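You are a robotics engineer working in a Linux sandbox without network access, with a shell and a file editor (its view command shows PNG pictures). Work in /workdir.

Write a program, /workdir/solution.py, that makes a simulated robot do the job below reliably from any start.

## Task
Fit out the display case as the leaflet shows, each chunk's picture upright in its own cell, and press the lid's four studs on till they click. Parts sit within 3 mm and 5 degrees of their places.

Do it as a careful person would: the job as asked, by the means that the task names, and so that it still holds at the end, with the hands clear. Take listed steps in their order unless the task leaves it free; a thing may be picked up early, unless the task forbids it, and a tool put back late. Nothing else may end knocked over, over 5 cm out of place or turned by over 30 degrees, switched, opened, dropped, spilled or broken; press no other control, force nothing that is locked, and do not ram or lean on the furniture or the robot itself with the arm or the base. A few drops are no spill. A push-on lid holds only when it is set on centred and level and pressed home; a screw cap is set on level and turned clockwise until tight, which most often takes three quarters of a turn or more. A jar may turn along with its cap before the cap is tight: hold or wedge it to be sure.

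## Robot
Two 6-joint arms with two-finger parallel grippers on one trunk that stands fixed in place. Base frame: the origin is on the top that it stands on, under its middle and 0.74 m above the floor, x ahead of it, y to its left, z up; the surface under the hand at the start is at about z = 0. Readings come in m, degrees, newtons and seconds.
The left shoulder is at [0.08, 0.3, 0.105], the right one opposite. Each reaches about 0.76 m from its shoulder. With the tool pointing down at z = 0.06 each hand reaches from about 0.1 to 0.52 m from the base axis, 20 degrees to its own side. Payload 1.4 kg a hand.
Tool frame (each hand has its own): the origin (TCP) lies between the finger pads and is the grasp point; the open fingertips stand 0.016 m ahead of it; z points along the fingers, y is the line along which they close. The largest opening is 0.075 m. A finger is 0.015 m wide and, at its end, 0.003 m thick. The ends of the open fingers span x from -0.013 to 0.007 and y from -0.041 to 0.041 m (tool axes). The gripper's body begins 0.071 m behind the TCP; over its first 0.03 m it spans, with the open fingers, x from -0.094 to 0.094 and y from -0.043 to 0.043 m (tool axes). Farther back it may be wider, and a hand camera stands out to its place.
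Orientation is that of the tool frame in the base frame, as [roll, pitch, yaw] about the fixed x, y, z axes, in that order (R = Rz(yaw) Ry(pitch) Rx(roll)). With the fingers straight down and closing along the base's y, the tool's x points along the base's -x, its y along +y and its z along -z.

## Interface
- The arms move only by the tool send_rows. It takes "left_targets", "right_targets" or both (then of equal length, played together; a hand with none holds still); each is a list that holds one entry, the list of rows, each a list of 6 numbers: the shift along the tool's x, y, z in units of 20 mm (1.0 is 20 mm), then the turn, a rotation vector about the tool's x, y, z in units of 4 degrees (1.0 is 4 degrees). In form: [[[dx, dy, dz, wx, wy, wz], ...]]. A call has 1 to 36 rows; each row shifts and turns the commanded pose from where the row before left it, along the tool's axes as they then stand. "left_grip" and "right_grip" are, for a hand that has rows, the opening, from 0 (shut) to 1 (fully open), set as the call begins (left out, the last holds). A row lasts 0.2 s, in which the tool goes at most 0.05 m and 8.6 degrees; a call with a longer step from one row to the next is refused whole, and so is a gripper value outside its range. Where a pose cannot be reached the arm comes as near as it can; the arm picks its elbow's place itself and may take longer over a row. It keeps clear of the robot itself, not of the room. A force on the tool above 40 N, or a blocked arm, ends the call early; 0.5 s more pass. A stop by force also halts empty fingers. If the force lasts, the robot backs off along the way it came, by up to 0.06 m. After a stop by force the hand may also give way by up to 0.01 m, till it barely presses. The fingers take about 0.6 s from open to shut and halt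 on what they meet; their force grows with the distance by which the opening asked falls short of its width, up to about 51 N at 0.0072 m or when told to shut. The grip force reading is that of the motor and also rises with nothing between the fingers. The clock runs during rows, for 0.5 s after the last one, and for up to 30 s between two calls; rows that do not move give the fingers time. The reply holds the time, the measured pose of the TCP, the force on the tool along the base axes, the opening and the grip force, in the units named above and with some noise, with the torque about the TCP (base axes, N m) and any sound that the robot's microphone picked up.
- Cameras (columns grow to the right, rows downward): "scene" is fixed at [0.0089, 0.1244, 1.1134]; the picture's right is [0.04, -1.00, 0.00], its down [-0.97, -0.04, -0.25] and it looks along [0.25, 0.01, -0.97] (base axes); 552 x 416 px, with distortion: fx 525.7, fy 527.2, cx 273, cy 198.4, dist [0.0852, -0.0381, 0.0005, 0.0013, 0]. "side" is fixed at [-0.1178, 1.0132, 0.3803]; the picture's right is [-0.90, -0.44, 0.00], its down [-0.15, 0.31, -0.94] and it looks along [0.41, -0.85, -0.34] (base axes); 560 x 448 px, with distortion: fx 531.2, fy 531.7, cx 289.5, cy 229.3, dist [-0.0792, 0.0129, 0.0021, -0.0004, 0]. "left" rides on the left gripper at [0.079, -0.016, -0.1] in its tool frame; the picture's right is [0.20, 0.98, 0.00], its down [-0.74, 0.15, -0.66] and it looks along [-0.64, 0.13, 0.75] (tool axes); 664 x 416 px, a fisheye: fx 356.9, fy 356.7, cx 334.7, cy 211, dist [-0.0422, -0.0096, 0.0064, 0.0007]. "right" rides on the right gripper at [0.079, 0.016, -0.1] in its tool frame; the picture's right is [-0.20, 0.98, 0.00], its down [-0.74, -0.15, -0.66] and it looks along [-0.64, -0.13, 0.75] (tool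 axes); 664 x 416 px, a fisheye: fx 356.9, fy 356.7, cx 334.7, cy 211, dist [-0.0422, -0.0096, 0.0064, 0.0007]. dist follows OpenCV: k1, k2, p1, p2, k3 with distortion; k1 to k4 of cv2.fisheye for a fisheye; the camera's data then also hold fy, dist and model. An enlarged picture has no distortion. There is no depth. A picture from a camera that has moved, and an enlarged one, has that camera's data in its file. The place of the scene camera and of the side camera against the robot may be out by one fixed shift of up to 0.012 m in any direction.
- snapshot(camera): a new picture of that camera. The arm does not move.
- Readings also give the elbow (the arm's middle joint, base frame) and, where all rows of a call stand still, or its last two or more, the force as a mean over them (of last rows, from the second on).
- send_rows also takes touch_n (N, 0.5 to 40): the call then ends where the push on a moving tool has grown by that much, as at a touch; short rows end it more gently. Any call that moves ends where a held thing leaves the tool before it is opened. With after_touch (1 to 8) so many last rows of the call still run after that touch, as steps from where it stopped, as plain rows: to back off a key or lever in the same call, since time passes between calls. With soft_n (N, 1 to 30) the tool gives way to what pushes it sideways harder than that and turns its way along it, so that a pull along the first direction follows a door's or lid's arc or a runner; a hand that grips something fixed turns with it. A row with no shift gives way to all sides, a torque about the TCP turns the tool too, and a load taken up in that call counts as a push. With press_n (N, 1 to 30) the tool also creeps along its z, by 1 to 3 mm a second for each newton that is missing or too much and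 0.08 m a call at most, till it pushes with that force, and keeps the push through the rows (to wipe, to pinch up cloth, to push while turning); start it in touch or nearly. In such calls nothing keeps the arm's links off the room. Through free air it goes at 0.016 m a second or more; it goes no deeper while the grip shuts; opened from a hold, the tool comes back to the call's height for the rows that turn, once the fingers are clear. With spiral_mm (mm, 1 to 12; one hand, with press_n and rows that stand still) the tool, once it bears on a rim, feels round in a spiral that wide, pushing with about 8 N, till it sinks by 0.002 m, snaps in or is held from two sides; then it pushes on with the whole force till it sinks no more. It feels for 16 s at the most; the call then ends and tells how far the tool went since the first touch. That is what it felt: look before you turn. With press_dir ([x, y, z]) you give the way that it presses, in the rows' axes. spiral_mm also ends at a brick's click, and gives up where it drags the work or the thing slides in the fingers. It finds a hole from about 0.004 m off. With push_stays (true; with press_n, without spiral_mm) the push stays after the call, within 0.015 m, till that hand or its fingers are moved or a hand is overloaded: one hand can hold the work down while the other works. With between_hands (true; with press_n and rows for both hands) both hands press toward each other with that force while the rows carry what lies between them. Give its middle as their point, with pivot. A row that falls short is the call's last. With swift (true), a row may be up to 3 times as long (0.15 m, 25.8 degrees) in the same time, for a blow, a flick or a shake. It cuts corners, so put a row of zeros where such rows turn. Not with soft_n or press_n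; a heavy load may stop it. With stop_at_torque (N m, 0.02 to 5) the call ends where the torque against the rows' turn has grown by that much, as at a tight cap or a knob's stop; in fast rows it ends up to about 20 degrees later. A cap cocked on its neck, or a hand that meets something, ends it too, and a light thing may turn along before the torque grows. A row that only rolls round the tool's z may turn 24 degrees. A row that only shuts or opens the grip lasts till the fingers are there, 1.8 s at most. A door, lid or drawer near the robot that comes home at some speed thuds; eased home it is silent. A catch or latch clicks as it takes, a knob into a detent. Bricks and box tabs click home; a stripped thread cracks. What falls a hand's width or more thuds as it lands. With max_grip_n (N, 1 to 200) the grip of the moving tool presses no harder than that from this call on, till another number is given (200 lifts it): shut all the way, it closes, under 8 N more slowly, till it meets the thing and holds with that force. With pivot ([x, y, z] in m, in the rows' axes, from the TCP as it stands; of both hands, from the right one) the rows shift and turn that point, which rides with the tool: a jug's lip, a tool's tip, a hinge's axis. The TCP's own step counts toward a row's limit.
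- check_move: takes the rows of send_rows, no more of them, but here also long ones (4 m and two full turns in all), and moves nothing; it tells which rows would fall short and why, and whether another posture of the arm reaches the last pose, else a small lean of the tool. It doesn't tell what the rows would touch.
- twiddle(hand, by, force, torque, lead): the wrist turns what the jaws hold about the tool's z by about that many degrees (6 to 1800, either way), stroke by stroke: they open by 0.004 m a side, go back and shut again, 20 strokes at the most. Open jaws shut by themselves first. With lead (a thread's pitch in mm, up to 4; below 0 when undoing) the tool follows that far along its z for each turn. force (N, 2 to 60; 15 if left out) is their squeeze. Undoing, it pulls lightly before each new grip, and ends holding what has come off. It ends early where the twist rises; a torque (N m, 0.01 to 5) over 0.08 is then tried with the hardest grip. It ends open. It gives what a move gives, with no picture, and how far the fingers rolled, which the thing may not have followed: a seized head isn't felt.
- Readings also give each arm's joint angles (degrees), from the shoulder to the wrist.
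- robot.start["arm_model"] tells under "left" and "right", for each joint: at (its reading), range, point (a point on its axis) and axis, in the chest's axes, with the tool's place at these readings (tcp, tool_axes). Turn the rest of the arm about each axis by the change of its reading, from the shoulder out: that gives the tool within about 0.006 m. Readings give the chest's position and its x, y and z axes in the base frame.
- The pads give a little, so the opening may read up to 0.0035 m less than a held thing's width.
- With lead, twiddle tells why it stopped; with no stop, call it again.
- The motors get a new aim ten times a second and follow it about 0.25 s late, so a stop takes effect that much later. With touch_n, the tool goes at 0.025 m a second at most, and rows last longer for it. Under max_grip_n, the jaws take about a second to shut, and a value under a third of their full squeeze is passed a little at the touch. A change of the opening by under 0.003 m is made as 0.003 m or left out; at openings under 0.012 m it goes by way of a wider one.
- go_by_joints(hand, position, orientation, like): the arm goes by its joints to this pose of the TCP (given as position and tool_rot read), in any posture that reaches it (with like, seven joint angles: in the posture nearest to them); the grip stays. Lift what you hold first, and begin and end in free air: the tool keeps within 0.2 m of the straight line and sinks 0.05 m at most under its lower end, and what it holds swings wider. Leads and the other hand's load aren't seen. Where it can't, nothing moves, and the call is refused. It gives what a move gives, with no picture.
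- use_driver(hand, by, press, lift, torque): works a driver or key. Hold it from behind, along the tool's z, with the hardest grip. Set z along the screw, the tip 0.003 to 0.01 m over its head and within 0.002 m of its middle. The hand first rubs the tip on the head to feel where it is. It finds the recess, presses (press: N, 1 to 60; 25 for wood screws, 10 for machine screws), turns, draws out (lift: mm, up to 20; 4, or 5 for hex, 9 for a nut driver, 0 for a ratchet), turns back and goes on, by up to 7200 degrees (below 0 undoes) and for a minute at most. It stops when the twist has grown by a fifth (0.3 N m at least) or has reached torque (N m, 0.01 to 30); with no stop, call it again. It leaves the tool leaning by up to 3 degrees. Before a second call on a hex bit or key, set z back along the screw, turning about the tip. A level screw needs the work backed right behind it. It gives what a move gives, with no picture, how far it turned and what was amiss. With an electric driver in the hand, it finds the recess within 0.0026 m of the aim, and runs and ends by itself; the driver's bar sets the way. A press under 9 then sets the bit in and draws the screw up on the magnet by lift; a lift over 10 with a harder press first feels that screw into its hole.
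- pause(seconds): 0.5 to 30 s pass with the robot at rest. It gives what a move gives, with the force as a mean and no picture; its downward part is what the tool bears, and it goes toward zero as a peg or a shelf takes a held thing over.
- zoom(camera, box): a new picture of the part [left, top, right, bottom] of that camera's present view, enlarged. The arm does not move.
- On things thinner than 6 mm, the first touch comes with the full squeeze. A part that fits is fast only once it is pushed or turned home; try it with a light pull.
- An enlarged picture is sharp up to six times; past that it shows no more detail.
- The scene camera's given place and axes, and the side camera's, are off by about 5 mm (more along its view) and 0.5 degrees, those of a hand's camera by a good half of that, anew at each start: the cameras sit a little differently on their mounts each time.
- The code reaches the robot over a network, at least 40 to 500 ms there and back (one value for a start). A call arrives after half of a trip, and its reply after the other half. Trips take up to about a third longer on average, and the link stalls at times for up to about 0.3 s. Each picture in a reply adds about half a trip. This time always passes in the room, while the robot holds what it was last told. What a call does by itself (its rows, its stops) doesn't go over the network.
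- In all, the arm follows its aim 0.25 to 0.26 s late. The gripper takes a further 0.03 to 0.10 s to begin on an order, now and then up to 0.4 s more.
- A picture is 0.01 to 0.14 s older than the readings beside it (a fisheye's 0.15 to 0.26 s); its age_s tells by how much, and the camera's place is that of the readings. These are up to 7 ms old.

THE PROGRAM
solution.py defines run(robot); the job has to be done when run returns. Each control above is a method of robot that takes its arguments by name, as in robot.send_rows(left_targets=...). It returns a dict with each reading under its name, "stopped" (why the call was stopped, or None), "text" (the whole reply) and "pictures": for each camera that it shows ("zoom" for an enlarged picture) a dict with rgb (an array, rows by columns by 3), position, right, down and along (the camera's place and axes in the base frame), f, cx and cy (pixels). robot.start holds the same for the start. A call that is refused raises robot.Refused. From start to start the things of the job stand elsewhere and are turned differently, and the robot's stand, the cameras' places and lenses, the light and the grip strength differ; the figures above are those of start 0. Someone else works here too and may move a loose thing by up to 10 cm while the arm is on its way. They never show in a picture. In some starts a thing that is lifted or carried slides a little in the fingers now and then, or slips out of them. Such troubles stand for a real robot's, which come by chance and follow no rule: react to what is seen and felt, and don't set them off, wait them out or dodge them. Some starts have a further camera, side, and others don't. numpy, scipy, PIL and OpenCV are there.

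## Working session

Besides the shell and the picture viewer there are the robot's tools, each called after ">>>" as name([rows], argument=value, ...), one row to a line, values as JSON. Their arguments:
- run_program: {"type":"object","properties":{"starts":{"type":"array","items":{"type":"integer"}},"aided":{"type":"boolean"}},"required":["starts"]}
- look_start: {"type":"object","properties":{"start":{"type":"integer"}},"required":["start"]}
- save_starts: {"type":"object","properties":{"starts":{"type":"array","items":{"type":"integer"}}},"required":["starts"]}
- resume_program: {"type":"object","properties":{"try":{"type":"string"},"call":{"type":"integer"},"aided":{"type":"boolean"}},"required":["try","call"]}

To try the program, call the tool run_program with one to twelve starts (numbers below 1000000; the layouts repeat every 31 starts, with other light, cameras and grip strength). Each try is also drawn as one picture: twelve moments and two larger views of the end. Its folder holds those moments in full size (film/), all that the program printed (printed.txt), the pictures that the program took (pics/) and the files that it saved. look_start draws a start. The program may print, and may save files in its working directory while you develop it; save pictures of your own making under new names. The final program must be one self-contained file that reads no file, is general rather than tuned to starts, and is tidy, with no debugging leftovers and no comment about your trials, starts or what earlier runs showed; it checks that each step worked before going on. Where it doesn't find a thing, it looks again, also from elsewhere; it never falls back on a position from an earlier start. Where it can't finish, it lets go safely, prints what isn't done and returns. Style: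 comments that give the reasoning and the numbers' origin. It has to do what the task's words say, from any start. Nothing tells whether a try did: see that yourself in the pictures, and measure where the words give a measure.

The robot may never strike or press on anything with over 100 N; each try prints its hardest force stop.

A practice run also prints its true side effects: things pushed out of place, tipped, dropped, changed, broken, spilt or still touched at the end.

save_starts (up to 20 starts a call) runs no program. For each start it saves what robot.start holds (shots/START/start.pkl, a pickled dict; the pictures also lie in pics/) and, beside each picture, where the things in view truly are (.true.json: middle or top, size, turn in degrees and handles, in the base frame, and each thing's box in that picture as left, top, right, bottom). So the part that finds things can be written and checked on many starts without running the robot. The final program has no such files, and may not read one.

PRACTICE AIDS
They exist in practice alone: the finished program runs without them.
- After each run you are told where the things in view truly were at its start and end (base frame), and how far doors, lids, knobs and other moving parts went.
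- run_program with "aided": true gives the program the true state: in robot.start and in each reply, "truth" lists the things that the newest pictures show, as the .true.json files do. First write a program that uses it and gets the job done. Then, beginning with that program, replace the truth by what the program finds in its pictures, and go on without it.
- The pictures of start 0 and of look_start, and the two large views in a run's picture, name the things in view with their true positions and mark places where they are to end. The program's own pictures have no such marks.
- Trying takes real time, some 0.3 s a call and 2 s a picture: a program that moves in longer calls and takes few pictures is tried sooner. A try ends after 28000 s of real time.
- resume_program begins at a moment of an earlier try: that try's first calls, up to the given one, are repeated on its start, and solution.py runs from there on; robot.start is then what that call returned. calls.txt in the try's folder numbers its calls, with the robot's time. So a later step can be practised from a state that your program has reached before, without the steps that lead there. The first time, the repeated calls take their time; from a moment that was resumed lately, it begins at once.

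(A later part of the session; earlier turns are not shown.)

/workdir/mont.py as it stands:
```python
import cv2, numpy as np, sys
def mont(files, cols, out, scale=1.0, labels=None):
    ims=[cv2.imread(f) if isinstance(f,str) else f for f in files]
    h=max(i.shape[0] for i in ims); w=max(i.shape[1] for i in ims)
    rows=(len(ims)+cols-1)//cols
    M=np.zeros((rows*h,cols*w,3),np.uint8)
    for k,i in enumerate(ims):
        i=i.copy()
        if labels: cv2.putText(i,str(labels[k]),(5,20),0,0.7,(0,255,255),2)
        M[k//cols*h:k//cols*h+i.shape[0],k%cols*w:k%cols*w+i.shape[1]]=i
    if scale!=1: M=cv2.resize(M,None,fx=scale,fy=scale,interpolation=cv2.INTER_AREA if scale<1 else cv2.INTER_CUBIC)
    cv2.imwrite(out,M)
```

```bash
cd /workdir && for s in 71 19 1 6 68 55; do echo == $s; grep -E "RESULT|setback|Traceback|Error|DONE|Setback" runs/035_start$s/log.txt | cut -c1-230 | head -30; done
```

```text
== 71
 293  98 Traceback (most recent call last):
    job.persist(job.install,lid); log('RESULT first',tr('clear'),tr('disp'))
    raise Setback(reason)
<run_path>.Setback: the case was not where it had been
== 19
 615 172 Traceback (most recent call last):
    job.persist(job.install,lid); log('RESULT first',tr('clear'),tr('disp'))
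    raise Setback(reason)
<run_path>.Setback: no room to fold the left arm
== 1
 129  46 RESULT first [([0.324, 0.163, 0.048], -85.0, 0)] [([0.324, 0.163, 0.024], 95.0, 0)]
 158  62 RESULT noticed 20 [-15.64 -12.46   0.  ] [([0.335, 0.15, 0.054], -83.0, 2)] [([0.323, 0.163, 0.024], 95.0, 0)]
 215  86 RESULT again [([0.324, 0.164, 0.048], -85.0, 0)] [([0.323, 0.163, 0.024], 95.0, 0)]
 238 100 RESULT MISSED 5 [([0.317, 0.161, 0.059], -86.0, 0)] [([0.323, 0.164, 0.024], 95.0, 0)]
 393 166 Traceback (most recent call last):
    job.persist(job.install,lid); log('RESULT again',tr('clear'),tr('disp'))
    raise Setback(reason)
<run_path>.Setback: the case was not where it had been
== 6
 153  50 RESULT first [([0.242, 0.173, 0.048], 101.0, 0)] [([0.242, 0.173, 0.024], -79.0, 0)]
 180  65 RESULT MISSED 20 [([0.249, 0.157, 0.054], 100.0, 2)] [([0.242, 0.173, 0.024], -79.0, 0)]
 243  87 RESULT again [([0.241, 0.173, 0.048], 101.0, 0)] [([0.242, 0.173, 0.024], -79.0, 0)]
 265 101 RESULT MISSED 5 [([0.241, 0.169, 0.059], 101.0, 0)] [([0.242, 0.173, 0.024], -79.0, 0)]
 329 131 RESULT again [([0.242, 0.174, 0.048], 101.0, 0)] [([0.242, 0.173, 0.024], -79.0, 0)]
 331 132 DONE
== 68
 167  55 RESULT first [([0.24, 0.173, 0.048], -80.0, 0)] [([0.24, 0.172, 0.024], -79.0, 0)]
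 200  70 RESULT MISSED 20 [([0.25, 0.188, 0.054], 100.0, 2)] [([0.24, 0.172, 0.024], -79.0, 0)]
 295 108 RESULT again [([0.239, 0.171, 0.048], 100.0, 0)] [([0.24, 0.172, 0.024], -80.0, 0)]
 318 123 RESULT noticed 5 [-4.94 -0.77  0.  ] [([0.237, 0.178, 0.059], 98.0, 0)] [([0.24, 0.172, 0.024], -80.0, 0)]
 434 189 Traceback (most recent call last):
    job.persist(job.install,lid); log('RESULT again',tr('clear'),tr('disp'))
    raise Setback(reason)
<run_path>.Setback: the case was not where it had been
== 55
 139  49 RESULT first [([0.334, -0.022, 0.048], 99.0, 0)] [([0.334, -0.022, 0.024], 99.0, 0)]
 159  63 RESULT MISSED 20 [([0.324, -0.005, 0.054], 97.0, 2)] [([0.334, -0.022, 0.024], 99.0, 0)]
 323 129 Traceback (most recent call last):
    job.persist(job.install,lid); log('RESULT again',tr('clear'),tr('disp'))
    raise Setback(reason)
<run_path>.Setback: the case was not where it had been
```

```bash
cd /workdir && cat src/70_room.py
```

```text
# ---------------------------------------------------------------- the room: looking, and keeping clear

class Thing(Frame):
    """A thing on the table. How it is searched for: stencil, the height and reach of that, the grid's
    pitch, the turns to try, and the share of its outline that must show for it to count as seen."""

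    stencil, level, reach, pitch, yaws, enough = None, 0.0, 0.2, 5 * MM, (0.0,), 0.55
    vague = 1.2         # how far off the stencil's best place may be, in pitches
    least = 20          # with fewer edge points, a find may be a stretch of some other thing
    lie = upright = None
    favour = 0.05       # the lead in that share that it is given for being upright
    handled = False     # once it has been handled, it may lie in any way and on anything

    def __init__(self, belief, name, shape):
        super().__init__(belief, belief, np.eye(4), np.eye(6))
        self.name, self.shape, self.known, self.in_doubt = name, shape, False, False

    def rest_at(self, T, shift, angle, lie=None):
        """Believe it to rest at about T. If that is on the mat, its height and lean are certain."""
        if lie:
            self.lie, self.shape = lie, lie.shape
        height, lean = 0.2 * MM, 0.001
        if carry(T, self.shape.corners)[:, 2].min() > MM or np.abs(T[2, :3]).max() < np.cos(DEG):
            across = np.sqrt(self.shape.radius ** 2 - (self.shape.high - self.shape.middle) ** 2)
            height, lean = 5 * MM, np.minimum(8 * MM / across, (3 if self.lie is self.upright else 10) * DEG)
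        self.reset(self.belief, T, in_own_axes(T, spread([shift, shift, height], [0, 0, angle])) + spread(0, lean))

    def guesses(self, picture, area):
        return sweep(picture, self.stencil, self.level, self.reach, self.pitch, self.yaws, area)

    def homes(self):
        """Poses in or on other things where it may have stayed."""
        return []

    def confirm(self, picture):
        """Settle what its outline leaves open."""

    def surroundings(self):
        return self.T[:2, 3] + np.array([[-1], [1]]) * (0.15 + self.reach)


class Case(Thing):
    stencil, level, yaws, least = staticmethod(case_stencil), RIM, np.arange(0, 180, 4) * DEG, 120
    enough = 0.5

    def guesses(self, picture, area):
        """From above it looks the same either way round, so its front is taken to face as it did."""
        return [T if T[:3, 0] @ self.T[:3, 0] > 0 else T @ HALF_TURN for T in super().guesses(picture, area)]


class Rack(Thing):
    stencil, level, pitch, yaws, enough = staticmethod(rack_stencil), 0.0325, 4 * MM, np.arange(0, 360, 5) * DEG, 0.5
    least = 60

    def guesses(self, picture, area):
        """But for the long divider's ends, it looks the same the other way round."""
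        for T in super().guesses(picture, area):
            yield from (T, T @ standing(0, RACK_SEATS[3][1, 3], np.pi))


class Pin(Thing):
    least = 10


class Leaflet(Thing):
    stencil, reach, yaws, enough, vague = staticmethod(leaflet_stencil), 0.25, np.arange(-40, 41, 2) * DEG, 0.7, 4

    def guesses(self, picture, area):
        """The foot of the back wall looks much the same, but has no mat beyond its ends."""
        back = mat_bounds(picture)[1, 0]
        return [T for T in super().guesses(picture, area) if T[0, 3] < back - 0.05]


# The robot's own fixed parts: each arm's foot plate with the space over it that the robot refuses
# to enter, each arm's column, and the camera mast between them.
FIXTURES = [(Shape([(box((-40, 40), (-102, 102), (0, 4)), HIDING), (box((-27, 27), (-95, 95), (0, 45)), HIDING),
                    (np.vstack([circle(0.036, z, 12) for z in (0, 0.06)]), HIDING),
                    (np.vstack([circle(0.056, z, 12) for z in (0.06, 0.145)]), HIDING)]), standing(*base[:2]))
            for base in BASES.values()]
FIXTURES += [(Shape([(np.vstack([circle(0.052, z, 12) for z in (0, 0.06)]), HIDING)]), np.eye(4))]
MAST = Shape([(box((-250, 35), (-32, 32), (0, 800)), HIDING)]), np.eye(4)       # it leans back within this
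FOLDED = np.array([-55, 146, 25, 0, 0]) * DEG       # all joints but the swing: low and short, so it hides little


def lookouts():
    """Postures from which a hand's camera overlooks the table, either aslant or straight down."""
    postures = []
    for reach in 0.18, 0.27, 0.36:
        q = joints_for("left", pose(BASES["left"] + [reach, 0, 0.03], about(1, np.pi)))
        for swing, wrist in itertools.product(range(-130, 131, 13), [(0, 0), (0, 90), (0, -90), (-30, 90), (30, -90)]):
            postures.append(np.r_[swing * DEG, q[1:4], np.radians(wrist)])
    return np.array(postures)


LOOKOUTS = lookouts()


def way_points(side, ends):
    """Postures by which a way between these two may lead: each of them lifted or folded, and others scattered between
    them, both as they come and drawn in, with the hand hanging down."""
    rng = np.random.default_rng(0)
    scattered = ends[0] + np.outer(np.clip(rng.uniform(-0.2, 1.2, 300), 0, 1), ends[1] - ends[0])
    scattered[::3, 1:4] = LOOKOUTS[rng.integers(len(LOOKOUTS), size=100), 1:4]
    scattered += rng.standard_normal((300, 6)) * rng.uniform(0.1, 0.9, (300, 1)) * [0.4, 0.4, 0.4, 0.4, 0.2, 0.8]
    lifted = joints_for(side, shifted(tool_pose(side, ends), 0.04 * UP))
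    q = np.vstack([lifted, np.c_[ends[:, 0], [FOLDED] * 2], scattered])
    return q[((q > LOWEST + 0.04) & (q < HIGHEST - 0.04)).all(1) & (q[:, 2] > 0.5)]


class Room:
    def __init__(self, robot):
        self.robot, self.belief = robot, Belief()
        self.arms = [Arm(robot, side, self.belief) for side in BASES]
        self.lenses = {name: Picture(robot.start["pictures"][name], name) for name in ("scene", *BASES)}
        self.cameras = {arm.side: arm.camera for arm in self.arms}
        self.cameras["scene"] = Frame(self.belief, self.belief, self.lenses["scene"].T, spread([0.007, 0.007, 0.01], 0.6 * DEG))
        self.things, self.mat = [], None

    # ---- pictures

    def picture(self, camera, box=None):
        if box is None:
            result = Picture(self.robot.snapshot(camera=camera)["pictures"][camera], camera)
        else:
            result = Picture(self.robot.zoom(camera=camera, box=[int(v) for v in box])["pictures"]["zoom"], camera)
        result.T = self.cameras[camera].T
        trace("picture", result)
        return result

    def close_up(self, camera, points):
        """A picture enlarged to these points of the room, as far as they are in view."""
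        lens = self.lenses[camera]
        uv = lens.project(carry(inverse(self.cameras[camera].T), points)).reshape(-1, 2)
        size = np.array([lens.width, lens.height])
        low, high = np.clip(uv.min(0) - 12, 0, size), np.clip(uv.max(0) + 12, 0, size)
        return self.picture(camera, np.r_[low, high] if (high - low > 20).all() else None)

    def sharp_scene(self):
        whole = self.picture("scene")
        size = np.array([whole.width, whole.height])
        boxes = [np.r_[np.maximum(size * cell // 3 - 6, 0), np.minimum(size * (cell + 1) // 3 + 6, size)]
                 for cell in np.array(list(np.ndindex(3, 3)))]
        return mosaic(whole, [self.picture("scene", box) for box in boxes])

    def calibrate_camera(self, arm):
        """Find how a hand's camera sits from where it sees the open fingers."""
        guess, J = self.belief.between(arm.camera, arm)
        fit = fit_edges(self.lenses[arm.side], FingerOutline(arm.gap), guess, J @ self.belief.cov @ J.T)
        if fit.share > 0.4:
            self.belief.learn(J, fit, spread(0.15 * MM, 0.15 * DEG))

    # ---- measuring and finding

    def solids(self, without=(), arms=()):
        return (FIXTURES + [(thing.shape, thing.T) for thing in self.things if thing.known and thing not in without] +
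                [solid for arm in arms for solid in arm.solids()])

    def hidden(self, camera, points, solids):
        view = inverse(self.cameras[camera].T)
        X = carry(view, points)
        return cast([(shape, view @ T) for shape, T in solids], unit(X))[0] < np.linalg.norm(X, axis=1)

    def hand_of(self, frame):
        while frame is not self.belief and frame not in self.arms:
            frame = frame.parent
        return frame

    def fit(self, thing, picture, cov):
        """Fit a thing about where it is believed to be. What stands or rides with it shifts along with it."""
        view = inverse(self.cameras[picture.camera].T)
        guess = view @ thing.T
        along = [other for other in self.things
                 if other.known and other is not thing and self.hand_of(other) is self.hand_of(thing)]
        fixed = [(shape, view @ T) for shape, T in self.solids(along + [thing], self.arms * picture.shows_arms)]
        along = [(other.shape, inverse(thing.T) @ other.T) for other in along]
        fit = thing.shape.fit(picture, guess, cov + spread(0.05 * MM, 0.02 * DEG),
                              lambda T: fixed + [(shape, T @ offset) for shape, offset in along])
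        trace("fit", thing, [picture], guess, cov, fit, fixed + [(shape, fit.T @ offset) for shape, offset in along])
        return fit

    def doubt(self, thing, fit, picture):
        """The error that a fit has however good it looks. Blur and my sizes misplace an edge a little,
        which in a small thing makes a large error of distance and tilt."""
        eye = inverse(fit.T)[:3, 3] - thing.shape.middle
        share = 0.001 + (0.05 * MM + thing.shape.smear * length(eye) / picture.focal[0]) / thing.shape.high[0]
        return spread(0.1 * MM, share * np.array([2, 2, 0.5])) + np.pad(np.outer(eye, eye) * share ** 2, (0, 3))

    def measure(self, thing, picture, *slacks):
        """Refine a thing's pose from a picture; False if it is not seen. It may have moved by the first slack or,
        if that gives no good fit, by the next; the arm may then also be further off than was thought."""
        camera, tried = self.cameras[picture.camera], []
        _, J = self.belief.between(camera, thing)
        arms = [arm for arm in self.arms if (arm is camera.parent) != (arm is self.hand_of(thing))]
        astray = sum(J[:, arm.span][:, :6] @ J[:, arm.span][:, :6].T for arm in arms)
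        for k, slack in enumerate(slacks):
            fit = self.fit(thing, picture, 2 * J @ self.belief.cov @ J.T + slack + astray * ((0.2 + 0.6 * k) * DEG) ** 2)
            needed = max(tried[0][2].count if tried else 0, 1)      # a wider fit must not win by hiding its edges
            tried.append((fit.share * min(fit.count / needed, fit.count >= thing.least / 2) - 0.07 * k, k, fit))
            if max(tried)[0] > thing.enough + 0.2:
                break
        share, k, fit = max(tried)
        if share < thing.enough:
            return False
        doubt = self.doubt(thing, fit, picture)
        self.belief.loosen(thing, slacks[k])
        for arm, angle in itertools.product(arms, (0.1, 0.2, 0.3, 0.5)):
            if self.belief.surprise(J, fit, doubt) > 3.5:
                trace("surprise", self.belief.surprise(J, fit, doubt))
                arm.loosen(angle * DEG)
        trace("measured", self, thing, camera, fit, doubt)
        self.belief.learn(J, fit, doubt)
        return True

    def let_down(self, thing, shape, T):
        """The pose in which a thing of this shape, let down level from over T, comes to rest on what is under it."""
        middle, level = carry(T, shape.middle) * [1, 1, 0], np.arange(0, 0.06, 0.5 * MM)
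        foot = (shape.spread_points(0.85) - shape.middle) @ T[:3, :3].T * [1, 1, 0]
        columns, heights = middle + foot[:, None] + level[:, None] * UP, np.zeros(len(foot))
        for other, place in self.solids([thing])[len(FIXTURES):]:
            heights = np.maximum(heights, (level * (other.clearance(place, columns) <= 0)).max(1))
        steepest = 0.6 if shape.radius > 0.05 else 0
        *slope, height = linprog([0, 0, 1], -(foot + UP), -heights, bounds=[(-steepest, steepest)] * 2 + [(0, 1)]).x
        return pose(middle + height * UP, turn(np.arctan([slope[1], -slope[0], 0]))) @ shifted(T, -middle)

    def rests(self, thing, shape, T, eye):
        """A thing that seems to lie on the mat at T may also lie nearer to the eye, on top of something."""
        sight, rests = eye - carry(T, shape.middle), [T]
        for height in 0, RIM:
            for _ in range(2):
                rest = self.let_down(thing, shape, shifted(T, sight * [1, 1, 0] * height / sight[2]))
                height = (carry(rest, shape.middle) - carry(T, shape.middle))[2]
            if all(np.abs(rest - earlier).max() > 0.006 for earlier in rests):
                rests.append(rest)
        core, others = shape.spread_points(0.6), self.solids([thing])[len(FIXTURES):]
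        return [rest for rest in rests if all(other.clearance(place, carry(rest, core)).min() > -MM for other, place in others)]

    def on_mat(self, T):
        return ((T[:2, 3] > self.mat[0]) & (T[:2, 3] < self.mat[1] + 0.03)).all()

    def guesses(self, thing, picture, area):
        """Where a picture may show a thing: each time a picture to judge by, a pose, a lie and how vague the turn is."""

        def enlarged(T):
            if not thing.handled or picture.camera != "scene":
                return picture
            return self.close_up("scene", carry(T, thing.shape.corners)[:, None] + box((-30, 30), (-30, 30), (0, 20)))

        def best(count, spots, others):         # leaving out what is just a detail of one of the others
            behind = ((T, picture.on_level(picture.pixel([T[:3, 3] + thing.level * UP]), 5 * MM)) for T in spots)
            return itertools.islice((T for T, point in behind if self.on_mat(T) and not self.hidden(picture.camera, point, others)[0]), count)

        narrow, small = min(thing.reach, np.ptp(thing.shape.corners[:, 1])) < 0.05, thing.shape.radius < 0.05
        others = self.solids([thing], self.arms * picture.shows_arms)
        for T in [*thing.homes(), *best(2 if thing.handled else 6, thing.guesses(picture, area), others if narrow else [])]:
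            yield enlarged(T), T, thing.upright, 3 * DEG
        if thing.handled:
            parts = self.solids([other for other in self.things if other is thing or not other.lie], self.arms)
            for spot in best(3, thing.fallen_spots(picture, area), parts if small else []):
                view = enlarged(spot)
                for T, lie, vague in thing.lies_at(spot):
                    yield from ((view, rest, lie, vague) for rest in self.rests(thing, lie.shape, T, picture.T[:3, 3]))

    def choose(self, thing, guesses):
        """Believe a thing to lie as in that of these guesses which fits its picture best; False if none fits."""
        before, tried = (thing.parent, thing.local, thing.lie, thing.shape, self.belief.cov.copy()), []
        for picture, guess, lie, vague in guesses:
            camera = self.cameras[picture.camera]
            thing.rest_at(guess, 0.1, 1.0, lie)
            G, J = self.belief.between(camera, thing)
            ray = unit(inverse(G)[:3, 3])       # the guess tells the direction in which it lies, and its turn
            told = np.pad(np.eye(3) - np.outer(ray, ray), (0, 3)) / (thing.vague * thing.pitch) ** 2
            told[3:, 3:] = np.outer(guess[2, :3], guess[2, :3]) / vague ** 2
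            fit = self.fit(thing, picture, np.linalg.inv(np.linalg.inv(J @ self.belief.cov @ J.T) + told))
            if fit.share >= thing.enough and fit.count >= thing.least and self.on_mat(camera.T @ fit.T):
                merit = fit.count / (fit.count / fit.share + 2 * thing.least * thing.handled)      # a few points prove little
                tried.append((merit + thing.favour * (lie is thing.upright), len(tried), picture, guess, lie, J, fit))
            else:
                tried.append((0, len(tried)))
            if len(tried) % 2 == 0 and max(tried)[0] > thing.enough + thing.favour + 0.15 and not thing.handled:
                break
        if not tried or not max(tried)[0]:
            thing.parent, thing.local, thing.lie, thing.shape, self.belief.cov = before
            return False
        _, _, picture, guess, lie, J, fit = max(tried)
        thing.rest_at(guess, 0.1, 1.0, lie)
        self.belief.learn(J, fit, self.doubt(thing, fit, picture))
        thing.known, thing.in_doubt, picture.T = True, thing.handled, camera.T
        thing.confirm(picture)
        trace("found", self, thing)
        return True

    def find(self, thing, picture, area=TABLE):
        """Search a picture for a thing that lies somewhere on the table."""
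        picture.T = self.cameras[picture.camera].T
        return self.choose(thing, list(self.guesses(thing, picture, area)))

    # ---- keeping clear

    def clearance(self, arm, q, gap, load=None, without=(), beside=None):
        """For each row of joint angles, the least distance of the arm from anything else. load is (thing, its pose
        in the hand); the things in without do not count; beside lists solids to go by instead of the other arm's."""
        balls = hand_balls(arm.side, gap)
        if load:
            thing, held = load
            points = np.vstack([thing.shape.corners[::1 + len(thing.shape.corners) // 24], thing.shape.edges[::5, :3]])
            balls = np.vstack([balls, np.c_[carry(held, points), np.zeros(len(points))]])
            without = [*without, thing]
        T = tool_pose(arm.side, q)
        hand = balls[:, :3] @ T[:, :3, :3].transpose(0, 2, 1) + T[:, None, :3, 3]
        limbs, thickness = limb_balls(arm.side, q)
        points, radii = np.concatenate([hand, limbs[:, 3:]], 1), np.r_[balls[:, 3], thickness[3:]]
        # The table, and the walls that stand along the mat's far and right edges.
        room = np.minimum(points[..., 2], np.minimum(self.mat[1, 0] - points[..., 0], points[..., 1] - self.mat[0, 1]) - 0.01)
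        for shape, place in [MAST] + self.solids(without) + (self.other(arm).solids() if beside is None else beside):
            room = np.minimum(room, shape.clearance(place, points) - shape.berth)
        own = np.linalg.norm(hand[:, :, None] - limbs[:, None, :5], axis=3) - thickness[:5] - balls[:, 3:]
        return np.minimum((room - radii).min(1), own.min((1, 2)) - 0.01)

    def route(self, arm, goal, gap):
        """A clear path of joint angles: straight if that will do, else a short one by way of other postures (A* search)."""
        load, ends = arm.load and (arm.load, arm.load.local), np.array([arm.joints, goal])
        room = self.clearance(arm, ends, gap, load)

        def clear(q):       # two centimetres of room, but near either end no more than there is at that end
            needed = np.minimum(0.02, (room - 2 * MM + 0.03 * np.abs(q[:, None] - ends).max(2)).min(1))
            return self.clearance(arm, q, gap, load) >= needed

        stops = way_points(arm.side, ends)
        stops = np.vstack([ends, stops[clear(stops)]])
        legs = np.linalg.norm(stops[:, None] - stops, axis=2)
        paths, untried = {0: ends[:0]}, np.full(legs.shape, np.inf)     # untried: the length of the path that a leg would end
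        untried[0, 1:] = legs[0, 1:]
        for _ in range(1500):
            a, b = np.unravel_index((untried + 1.4 * legs[1]).argmin(), legs.shape)
            so_far, untried[a, b] = untried[a, b], np.inf
            if np.isinf(so_far):
                break
            leg = np.linspace(stops[a], stops[b], int(np.abs(stops[b] - stops[a]).max() / (3 * DEG)) + 3)
            if clear(leg[::4]).all() and clear(leg).all():
                paths[b], untried[b] = np.vstack([paths[a], leg]), so_far + legs[b]
                untried[:, list(paths)] = np.inf
            if 1 in paths:
                return paths[1]
        arm.shunned.append(goal)
        raise Setback(f"no clear way for the {arm.side} arm")

    def other(self, arm):
        return self.arms[arm is self.arms[0]]

    def make_way(self, arm, goal):
        """Have the other arm folded away, well clear of where this one is to go."""
        other, there = self.other(arm), arm.solids(goal)
        folded = np.abs(other.q[1:] - FOLDED).max() < 0.2
        if not other.load and (not folded or self.clearance(other, other.joints[None], other.gap, beside=there)[0] < 0.03):
            self.park(other, clear_of=there)

    def may_go(self, arm, *poses):
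        self.make_way(arm, joints_for(arm.side, poses[0]))
        return arm.allows(*poses)

    def travel(self, arm, goal, gap=None):
        self.make_way(arm, goal)
        arm.follow(self.route(arm, goal, max(arm.gap, gap or 0)), gap=gap)

    def park(self, arm, keep_in_view=None, clear_of=()):
        """Fold an arm away, swung to where it hides the fewest of these points from the scene camera."""
        outward = np.sign(BASES[arm.side][1])
        postures = np.array([np.r_[swing * outward * DEG, FOLDED] for swing in (10, 0, -15, 40, -35, 70, 100, 130)])
        room = self.clearance(arm, postures, arm.gap, beside=[*self.other(arm).solids(), *clear_of])
        postures = postures[room >= min(0.03, room.max())]
        if keep_in_view is not None:
            postures = sorted(postures, key=lambda q: self.hidden("scene", keep_in_view, arm.solids(q)).sum())
        for posture in postures:
            if np.abs(arm.joints - posture).max() < 0.1:
                return
            with contextlib.suppress(Setback):
                return arm.follow(self.route(arm, posture, arm.gap))
        raise Setback(f"no room to fold the {arm.side} arm")

    def look_from_elsewhere(self, points, facing=None, arms=None):
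        """Bring a hand's camera to where it sees most of these points (of faces with these normals).
        Gives its picture and which points it shows; no picture if none can be seen."""
        views = []
        for arm in arms or self.arms:
            postures = LOOKOUTS[self.clearance(arm, LOOKOUTS, arm.gap, beside=[]) > 0.025]
            hand = [(hand_shape(WIDEST), inverse(arm.camera.local))]
            for q, T in zip(postures, tool_pose(arm.side, postures) @ arm.camera.local):
                X, toward = carry(inverse(T), points), unit(T[:3, 3] - points)
                distance = np.linalg.norm(X, axis=1)
                square = (toward * (UP if facing is None else facing)).sum(1)
                shows = self.lenses[arm.side].inside(self.lenses[arm.side].project(X), 30) & (square > 0.4) & (distance < 0.42)
                shows[shows] = np.isinf(cast(hand, unit(X[shows]))[0])
                views.append(((shows * (1 + square - distance)).sum(), arm, q, shows))
        for worth, arm, q, shows in sorted(views, key=lambda view: -view[0])[:5]:
            if worth > 0:
                with contextlib.suppress(Setback):
                    self.travel(arm, q, None if arm.load else WIDEST)
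                    return self.picture(arm.side), shows
        return None, None

    def overview(self):
        """A sharp picture of the whole table, put together from two postures of the arms so that they hide little."""
        first = self.sharp_scene()
        if self.mat is None:
            self.mat = mat_bounds(first)
        arms = [solid for arm in self.arms for solid in arm.solids()]
        points, _, shows = from_above(first, 0, 0.02, self.mat)
        unseen = points[shows][self.hidden("scene", points[shows], arms)]
        for arm in self.arms:
            self.park(arm, unseen)
        second = self.sharp_scene()
        pixels = np.stack(np.meshgrid(np.arange(0, first.width, 8), np.arange(0, first.height, 8)), -1)
        ground = first.on_level(pixels.reshape(-1, 2), 0)
        covered = self.hidden("scene", ground, [solid for arm in self.arms for solid in arm.solids()])
        covered = cv2.dilate(np.float32(covered).reshape(pixels.shape[:2]), np.ones((5, 5)))
        covered *= ~self.hidden("scene", ground, arms).reshape(covered.shape)
        blend = cv2.resize(cv2.blur(covered, (3, 3)), (first.width, first.height))[..., None]
        second.rgb, second.shows_arms = second.rgb + blend * (first.rgb - second.rgb), False
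        trace("overview", self, second)
        return second
```

```bash
cd /workdir && cat exp/trace.py fits.py; sed -n 60,150p runs/035_start71/log.txt | cut -c1-220
```

```text
import pickle, time, os
LIMIT=3300
np.set_printoptions(precision=2, suppress=True, linewidth=250)
U_=np.r_[[MM]*3,[DEG]*3]
_st={'n':0,'t0':time.time(),'calls':0,'pics':[]}
def log(*a):
    with open('log.txt','a') as f: print('%4d %3d'%(time.time()-_st['t0'],_st['calls']),*a,file=f)
def trace(kind,*a):
    if time.time()-_st['t0']>LIMIT: raise TimeoutError('too long')
    if kind=='send':
        side,n,opt,r=a; _st['calls']+=1; _st['truth']=r.get('truth',_st.get('truth'))
        extra=[l for l in r['text'].split('\n') if not l.startswith(('left_','right_','clock','chest','left joints','right joints'))]
        log('  send',side[0],n,{k:(round(v,2) if isinstance(v,float) else v) for k,v in opt.items() if k!='press_dir'},np.array(r[side+'_position'])/MM,'F',r.get(side+'_mean force',r[side+'_contact_force']),'gap',r[side+'_finger_gap'],r['stopped'] or '',*extra)
    elif kind=='overview':
        job,m=a; d=dict(m.__dict__); d['rgb']=np.clip(m.rgb,0,255).astype('uint8')
        pickle.dump({'start':job.robot.start,'q':[x.q for x in job.arms],'mos':d,'mat':job.mat},open('over.pkl','wb'))
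    elif kind=='setback':
        dump(a[1])
        import traceback; log('SETBACK#%d'%_st['dumps'],a[0],'@',' '.join(f.name for f in traceback.extract_tb(__import__('sys').exc_info()[2])[1:]))
    elif kind=='left':
        job,part,seat=a; t=''
        c=tr('disp'); key=part.name[:5] if part not in job.studs+[job.lid] else 'press' if part in job.studs else 'clear'
        key='red' if key.startswith('red') else key
        if c and tr(key):
            C=standing(*c[0][0][:2],c[0][1]*DEG)@inverse(job.case.T)@part.site.T@seat; b=min(tr(key),key=lambda x:length(x[0]-C[:3,3]))
            t='TRUE %s yaw %.0f tilt %s'%((carry(inverse(C),b[0])/MM).round(1),(b[1]-yaw_of(C)/DEG+90)%180-90,b[2])
        log('LEFT',part.name,(as_six(inverse(seat)@inverse(part.site.T)@part.T)/U_).round(1),'max %.1f'%(np.abs(job.off_seat(part,seat)).max()/MM),t)
    elif kind=='found':
        job,t=a
        if t.handled: log('FOUND',t.name,[k for k in ('upright','flat','on_side','on_head','cornered') if getattr(t,k,0) is t.lie],carry(t.T,t.shape.middle)/MM,'z',t.T[:3,2],'x',t.T[:3,0],'TRUE',sorted(tr(t.name[:3] if t not in job.studs else 'press'),key=lambda x:length(x[0]-t.T[:3,3]))[:1])
    elif kind=='measured':
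        job,thing,cam,fit,doubt=a; arm=cam.parent
        if arm in job.arms:
            with open('meas.pkl','ab') as f: pickle.dump(dict(n=_st['n'],name=thing.name,side=arm.side,q=arm.q,load=arm.load and arm.load.name,held=job.hand_of(thing) is arm,parent=getattr(thing.parent,'name',None),G=fit.T,info=fit.information,pull=fit.pull,guess=inverse(cam.T)@thing.T,doubt=doubt,T=thing.T,cam=cam.local,err=arm.error.copy(),truth=_st.get('truth'),share=fit.share,F=arm.reply[arm.side+'_contact_force']),f)
    elif kind=='picture':
        _st['calls']+=1; a[0].n=len(_st['pics']); _st['pics'].append(0)
    elif kind=='fit':
        thing,pics,guess,cov,fit,others=a; _st['n']+=1
        log('  fit#%d'%_st['n'],thing.name,pics[0].camera,len(pics),'share %.2f n %d'%(fit.share,fit.count),'d',as_six(inverse(guess)@fit.T)/U_,'sd',np.sqrt(np.diag(fit.cov))/U_)
        ims=[]
        for pic in pics:
            im=np.ascontiguousarray((255*(np.clip(pic.rgb[...,::-1],0,255)/255)**0.75).astype('uint8'))
            for T,col in ((guess,(0,0,255)),(fit.T,(0,255,255))):
                if isinstance(thing.shape,Chunk): X=np.vstack([circle(.0135,.019,30),line((-.007,-.0106,.019),(.007,-.0106,.019),2*MM)[:,:3]])
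                else: X=thing.shape.outline(pic,T,others)[0] if T is fit.T else thing.shape.corners
                for uv in pic.project(carry(T,X)): cv2.circle(im,tuple(np.int32(np.clip(uv,-1e4,1e4)*16)),9,col,-1,cv2.LINE_AA,4)
            if pic.width>700:
                c=np.clip(pic.project(fit.T[:3,3]).astype(int)-[300,220],0,[pic.width-600,pic.height-440]); im=im[c[1]:c[1]+440,c[0]:c[0]+600]
            ims.append(cv2.imencode('.jpg',im,[1,88])[1])
        with open('fits.pkl','ab') as f: pickle.dump((_st['n'],thing.name,ims,[getattr(p,'n',0) if p.width<700 else -1 for p in pics],guess,fit.T,cov,[({k:getattr(getattr(s,'knob',s),k) for k in ('faces','materials','middle','radius')} if s is not LID else None,T) for s,T in others if length(carry(T,s.middle)-fit.T[:3,3])<s.radius+thing.shape.radius+.15],fit.share),f)
    else: log(kind,*a)
def dump(job):
    M=job.belief.members; idx=lambda m: None if m is None else -1 if m is job.belief else M.index(m)
    S=[{k:(idx(v) if k in('parent','load') else v) for k,v in m.__dict__.items() if k in('parent','load','local','error','q','gap','known','fitted','command','reading','handled','shunned')} for m in M]
    for s,m in zip(S,M):
        if getattr(m,'lie',None): s['lie_name']=[k for k in ('upright','flat','on_side','on_head','cornered') if getattr(m,k,0) is m.lie][0]
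    _st['dumps']=_st.get('dumps',0)+1
    pickle.dump({'S':S,'cov':job.belief.cov,'mat':job.mat,'truth':_st.get('truth')},open('state%d.pkl'%_st['dumps'],'wb'))
def tr(name): return [(t['centre'],t['yaw'],t['tilt']) for t in _st['truth'] or [] if t['name'].startswith(name)]
import sys,pickle,cv2,glob
from mont import mont
def load(run):
    f=open(glob.glob(f'runs/{run}/fits.pkl')[0],'rb'); D={}
    try:
        while True: x=pickle.load(f); D[x[0]]=x
    except EOFError: return D
if __name__=='__main__':
    ims=[];lab=[];H=330; cols=3
    for a in sys.argv[1:]:
        if a.startswith('H'): H=int(a[1:])
        elif a.startswith('C'): cols=int(a[1:])
        elif '_' in a: D=load(a); r=a.split('start')[1]
        else:
            for j in D[int(a)][2]:
                i=cv2.imdecode(j,1); ims.append(cv2.resize(i,(i.shape[1]*H//i.shape[0],H),interpolation=cv2.INTER_AREA)); lab.append(f'{r} #{a} '+D[int(a)][1])
    mont(ims,min(cols,len(ims)),'v/a.png',1,lab)
 165  42   fit#41 case scene 1 share 0.23 n 82 d [12.72 15.73 -0.24 -0.02 -0.   -2.29] sd [2.12 1.73 1.94 0.24 0.17 0.91]
 165  42   fit#42 case scene 1 share 0.27 n 127 d [-8.09 18.6  -0.46  0.02 -0.09 -0.52] sd [1.72 1.55 1.92 0.17 0.22 0.58]
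 165  42   fit#43 case scene 1 share 0.04 n 9 d [ 3.14 10.03  0.08 -0.01  0.   -0.97] sd [3.66 2.38 2.44 0.24 0.19 1.32]
 165  42 SETBACK#1 the case was not where it had been @ install place slot_in line_up see_both sight
 168  43   send r 7 {} [351.9 180.8 112.1] F [1.89, 3.63, -1.6] gap 0.0212 
 169  44   send r 4 {} [350.7 178.2  98.4] F [2.62, 3.86, -1.88] gap 0.0212 
 170  45   fit#44 case right 1 share 0.65 n 254 d [ 2.23  1.19  1.8  -0.55  0.16 -0.01] sd [0.77 0.27 0.33 0.19 0.12 0.16]
 170  45   fit#45 case right 1 share 0.66 n 254 d [ 3.02  0.93  2.16 -0.77  0.12 -0.07] sd [0.64 0.26 0.3  0.2  0.12 0.16]
 171  45   fit#46 lid right 1 share 0.85 n 91 d [-0.16 -0.    0.04 -0.06  0.02  0.23] sd [0.28 0.1  0.16 0.16 0.08 0.14]
 171  45 in hand lid [   9.12   -0.03   21.57  -36.59 -140.77   11.86]
 174  46   send r 15 {} [358.6 188.8  77.6] F [-1.6, -1.3, -3.3] gap 0.0212 
 175  47   fit#47 case right 1 share 0.52 n 189 d [-0.1  -0.   -0.58 -0.37 -0.04  0.08] sd [0.97 0.26 0.35 0.22 0.13 0.13]
 175  47   fit#48 case right 1 share 0.47 n 181 d [-9.7   0.07 -0.6  -0.3   0.1   0.15] sd [2.48 0.36 0.51 0.34 0.18 0.16]
 175  47   fit#49 lid right 1 share 0.78 n 57 d [ 0.25 -0.2  -0.22 -0.02 -0.08  0.01] sd [0.52 0.37 0.27 0.22 0.12 0.2 ]
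 175  47 in hand lid [   9.02   -0.06   21.86  -36.61 -140.88   11.84]
 175  47 line up [ 1.51 -1.83 20.73 -0.3  -0.36  0.15] 2.2251498140510027
 178  48   send r 14 {} [357.1 188.6  76. ] F [0.4, 0.6, -1.8] gap 0.0212 
 179  49   fit#50 case right 1 share 0.44 n 157 d [-0.55 -0.85 -0.19  0.06 -0.   -0.05] sd [1.01 0.25 0.35 0.23 0.13 0.16]
 179  49   fit#51 case right 1 share 0.46 n 166 d [ 2.01 -1.05  0.66 -0.65 -0.05 -0.27] sd [0.93 0.25 0.33 0.22 0.13 0.15]
 179  49   fit#52 case right 1 share 0.09 n 50 d [-21.92  16.54  -0.19   0.01  -0.04   1.2 ] sd [1.49 2.48 0.69 0.19 0.17 1.2 ]
 180  49   fit#53 case right 1 share 0.09 n 24 d [15.16 12.92 -0.25 -0.01  0.06 -2.34] sd [0.97 2.21 0.92 0.19 0.21 0.95]
 180  49   fit#54 case right 1 share 0.24 n 30 d [  9.4  -38.02  -0.48  -0.03  -0.07  -0.71] sd [1.54 3.57 1.32 0.22 0.22 0.93]
 180  49   fit#55 case right 1 share 0.04 n 7 d [-28.72 -14.99   0.83  -0.07   0.08  -2.68] sd [7.79 5.14 1.57 0.22 0.23 2.24]
 180  49   fit#56 case right 1 share 0.04 n 11 d [-38.86  10.28  -0.1    0.    -0.02  -1.41] sd [3.02 2.53 1.19 0.21 0.21 1.17]
 180  49   fit#57 case right 1 share 0.23 n 23 d [ 6.07  0.23  0.62  0.02  0.1  -1.21] sd [3.64 5.25 1.65 0.22 0.21 1.15]
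 182  50   fit#58 case scene 1 share 0.67 n 153 d [21.54 10.3  -0.66  0.07  0.01 -2.83] sd [1.31 1.74 1.81 0.23 0.16 0.49]
 182  50   fit#59 case scene 1 share 0.24 n 158 d [2.45 6.19 0.1  0.04 0.01 6.51] sd [1.67 1.36 2.02 0.23 0.16 0.36]
 182  50 SETBACK#2 the case was not where it had been @ install place slot_in line_up see_both sight
 184  51   send r 7 {} [353.5 181.4 114.4] F [1.93, 2.95, -1.48] gap 0.0212 
 184  51 SETBACK#3 there is no spot to put the lid on @ set_aside
 186  52   send r 4 {} [351.6 177.8  99.3] F [2.01, 3.3, -1.76] gap 0.0212 
 187  53   fit#60 case right 1 share 0.64 n 248 d [ 2.8   1.03  1.2  -0.4  -0.01 -0.14] sd [0.68 0.25 0.3  0.18 0.12 0.16]
 187  53   fit#61 case right 1 share 0.64 n 247 d [ 3.34  0.81  1.49 -0.59 -0.06 -0.19] sd [0.63 0.26 0.31 0.2  0.13 0.16]
 187  53   fit#62 lid right 1 share 0.85 n 99 d [-0.12  0.07  0.13 -0.01  0.07 -0.06] sd [0.26 0.09 0.16 0.16 0.09 0.1 ]
 187  53 in hand lid [   9.02   -0.06   21.7   -36.55 -140.88   11.8 ]
 191  54   send r 15 {} [359.  188.   78.8] F [-1.6, -2.5, -2.8] gap 0.0212 
 192  55   fit#63 case right 1 share 0.53 n 193 d [-0.22 -0.35 -0.77 -0.37 -0.09 -0.02] sd [0.86 0.26 0.33 0.2  0.12 0.13]
 193  55   fit#64 case right 1 share 0.54 n 200 d [-3.72  1.09 -2.22  0.22 -0.    0.46] sd [1.2  0.3  0.43 0.28 0.13 0.16]
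 193  55   fit#65 lid right 1 share 0.83 n 62 d [ 1.25 -0.88 -0.83 -0.04 -0.22 -0.01] sd [0.47 0.33 0.23 0.19 0.1  0.18]
 193  55 in hand lid [   8.5    -0.15   22.89  -36.59 -141.13   11.75]
 193  55 line up [ 2.24 -2.7  21.5  -0.72 -0.72 -0.  ] 2.720186175992914
 196  56   send r 14 {} [356.9 186.3  76.2] F [0.5, 0.9, -1.8] gap 0.0212 
 197  57   fit#66 case right 1 share 0.45 n 163 d [ 0.09 -0.52  0.36 -0.32  0.04  0.08] sd [0.85 0.25 0.31 0.19 0.12 0.14]
 197  57   fit#67 case right 1 share 0.40 n 145 d [-1.37 -1.65  0.    0.66 -0.18 -0.38] sd [1.36 0.34 0.51 0.35 0.15 0.2 ]
 198  57   fit#68 case right 1 share 0.23 n 22 d [ 3.91  2.04  0.48  0.01  0.08 -1.06] sd [3.6  5.31 1.67 0.21 0.2  1.34]
 198  57   fit#69 case right 1 share 0.10 n 52 d [-30.49  30.03  -0.31  -0.02  -0.06   0.31] sd [1.74 2.21 0.64 0.18 0.14 1.07]
 198  57   fit#70 case right 1 share 0.21 n 26 d [ 14.3  -33.32   0.08   0.01   0.03  -2.57] sd [2.44 3.73 1.41 0.21 0.21 0.89]
 198  57   fit#71 case right 1 share 0.06 n 16 d [-41.63  10.5   -0.08   0.01  -0.03  -1.49] sd [3.   2.51 1.19 0.2  0.2  1.1 ]
 198  57   fit#72 case right 1 share 0.09 n 15 d [11.95 26.34  0.24  0.01 -0.04  0.62] sd [1.49 2.98 1.17 0.2  0.19 1.04]
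 198  57   fit#73 case right 1 share 0.17 n 22 d [ 2.76 -0.58  0.22  0.02  0.02  0.5 ] sd [3.96 5.16 1.49 0.21 0.2  1.83]
 200  58   fit#74 case scene 1 share 0.83 n 190 d [21.31 11.45 -0.96  0.04 -0.04 -2.58] sd [1.27 1.69 1.76 0.23 0.16 0.47]
 200  58   fit#75 case scene 1 share 0.23 n 157 d [-2.31  5.92 -0.07  0.02 -0.01  6.62] sd [1.8  1.34 1.96 0.23 0.16 0.35]
 200  58 SETBACK#4 the case was not where it had been @ install place slot_in line_up see_both sight
 202  59   send r 7 {} [353.8 178.7 114.3] F [2.39, 3.19, -1.38] gap 0.0212 
 202  59 SETBACK#5 there is no spot to put the lid on @ set_aside
 203  60   send r 4 {} [352.  177.1 100. ] F [2.41, 3.55, -1.5] gap 0.0212 
 205  61   fit#76 case right 1 share 0.64 n 248 d [ 1.98 -0.64  1.06 -0.24  0.08 -0.31] sd [0.61 0.24 0.29 0.17 0.11 0.16]
 205  61   fit#77 case right 1 share 0.65 n 249 d [ 2.31 -0.77  1.24 -0.37  0.06 -0.32] sd [0.58 0.25 0.3  0.19 0.13 0.16]
 205  61   fit#78 lid right 1 share 0.94 n 81 d [ 1.76 -1.31 -0.88 -0.02 -0.17 -0.03] sd [0.46 0.32 0.21 0.15 0.08 0.2 ]
 205  61 in hand lid [   7.59   -0.31   24.32  -36.62 -141.33   11.69]
 209  62   send r 15 {} [357.8 185.   77.7] F [-0.4, 0.0, -3.4] gap 0.0212 
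 210  63   fit#79 case right 1 share 0.45 n 163 d [ 0.5  -0.61  0.59 -0.35  0.07 -0.03] sd [0.78 0.24 0.29 0.18 0.12 0.15]
 210  63   fit#80 case right 1 share 0.45 n 163 d [ 1.2  -0.81  0.86 -0.53  0.05 -0.08] sd [0.96 0.27 0.35 0.22 0.13 0.16]
 210  63   fit#81 case right 1 share 0.24 n 23 d [ 3.13  3.22  0.63  0.02  0.09 -1.03] sd [3.66 4.99 1.54 0.21 0.19 1.31]
 210  63   fit#82 case right 1 share 0.28 n 37 d [-23.47  49.39   0.53   0.04   0.06  -1.37] sd [4.97 5.64 1.5  0.22 0.21 1.12]
 210  63   fit#83 case right 1 share 0.06 n 13 d [-41.32   7.96  -0.48  -0.02  -0.06  -1.2 ] sd [3.04 2.89 1.16 0.2  0.2  1.22]
 211  63   fit#84 case right 1 share 0.13 n 70 d [-31.56  33.41   0.01   0.01  -0.01  -1.4 ] sd [1.82 1.85 0.65 0.18 0.15 1.03]
 211  63   fit#85 case right 1 share 0.14 n 29 d [ 7.1   2.52  0.19  0.06  0.02 -1.44] sd [1.21 1.88 0.76 0.17 0.18 0.85]
 211  63   fit#86 case right 1 share 0.23 n 24 d [-43.25  60.19   0.54   0.01   0.08  -2.76] sd [3.7  5.77 1.6  0.22 0.2  1.14]
 212  64   fit#87 case scene 1 share 0.93 n 211 d [21.32 10.88 -0.54  0.04 -0.   -2.52] sd [1.25 1.64 1.72 0.22 0.15 0.45]
 213  64   fit#88 case scene 1 share 0.22 n 144 d [4.14 5.53 0.03 0.04 0.   6.28] sd [1.7  1.32 1.93 0.22 0.16 0.36]
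 213  64 SETBACK#6 the case was not where it had been @ install place slot_in line_up see_both sight
 215  65   send r 7 {} [354.3 178.7 120.4] F [2.36, 3.53, -1.47] gap 0.0212 
 215  65 SETBACK#7 there is no spot to put the lid on @ set_aside
 217  66   send r 4 {} [351.6 176.3 102. ] F [0.28, 0.23, -2.46] gap 0.0212 
 218  67   fit#89 case right 1 share 0.60 n 232 d [ 1.07 -1.31 -0.11 -0.2  -0.05 -0.25] sd [0.61 0.25 0.29 0.18 0.11 0.17]
 219  67   fit#90 case right 1 share 0.60 n 231 d [ 1.33 -1.41  0.02 -0.29 -0.07 -0.26] sd [0.64 0.27 0.32 0.21 0.13 0.17]
 219  67   fit#91 lid right 1 share 0.82 n 71 d [ 1.1  -0.88 -0.49  0.03 -0.03  0.02] sd [0.46 0.33 0.21 0.15 0.1  0.23]
 219  67 in hand lid [   6.99   -0.45   25.15  -36.66 -141.39   11.67]
 225  68   send r 15 {} [354.4 184.8  76.3] F [0.9, 2.3, -0.8] gap 0.0212 
 226  69   fit#92 case right 1 share 0.49 n 178 d [-0.22 -0.01  0.31 -0.17  0.02 -0.07] sd [0.77 0.24 0.3  0.18 0.12 0.14]
 226  69   fit#93 case right 1 share 0.22 n 97 d [-24.57  -2.96   2.79  -1.     1.13   1.93] sd [1.69 0.53 0.53 0.39 0.22 0.24]
 227  69   fit#94 case right 1 share 0.25 n 26 d [ 5.15  3.11  0.52  0.01  0.08 -0.71] sd [3.69 5.55 1.71 0.21 0.2  1.38]
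 227  69   fit#95 case right 1 share 0.09 n 50 d [-30.14  30.69   0.11   0.     0.01  -0.3 ] sd [1.82 2.14 0.68 0.18 0.15 0.97]
 227  69   fit#96 case right 1 share 0.22 n 29 d [  6.75 -29.4   -0.54  -0.05  -0.03  -3.4 ] sd [1.53 3.4  1.27 0.2  0.2  0.85]
 227  69   fit#97 case right 1 share 0.05 n 12 d [-38.93  11.28  -0.07   0.01  -0.03  -1.76] sd [2.9  2.65 1.21 0.2  0.2  1.11]
 227  69   fit#98 case right 1 share 0.17 n 24 d [ 0.41  6.82 -0.08 -0.02  0.02 -1.03] sd [5.31 5.6  1.63 0.22 0.21 1.75]
 228  69   fit#99 case right 1 share 0.12 n 19 d [11.91 19.    0.54  0.04 -0.04 -0.  ] sd [1.64 3.46 1.3  0.21 0.2  1.58]
 230  70   fit#100 case scene 1 share 0.89 n 202 d [22.08 12.52 -0.8   0.01 -0.04 -2.41] sd [1.23 1.65 1.68 0.22 0.15 0.46]
 230  70   fit#101 case scene 1 share 0.21 n 134 d [3.9  6.24 0.07 0.04 0.   6.36] sd [1.61 1.31 1.88 0.22 0.15 0.38]
 230  70 SETBACK#8 the case was not where it had been @ install place slot_in line_up see_both sight
```

```bash
cd /workdir && export OMP_NUM_THREADS=1 && python fits.py 035_start71 44 47 50 49 58 87 H416 C2
```

```text
(no output)
```

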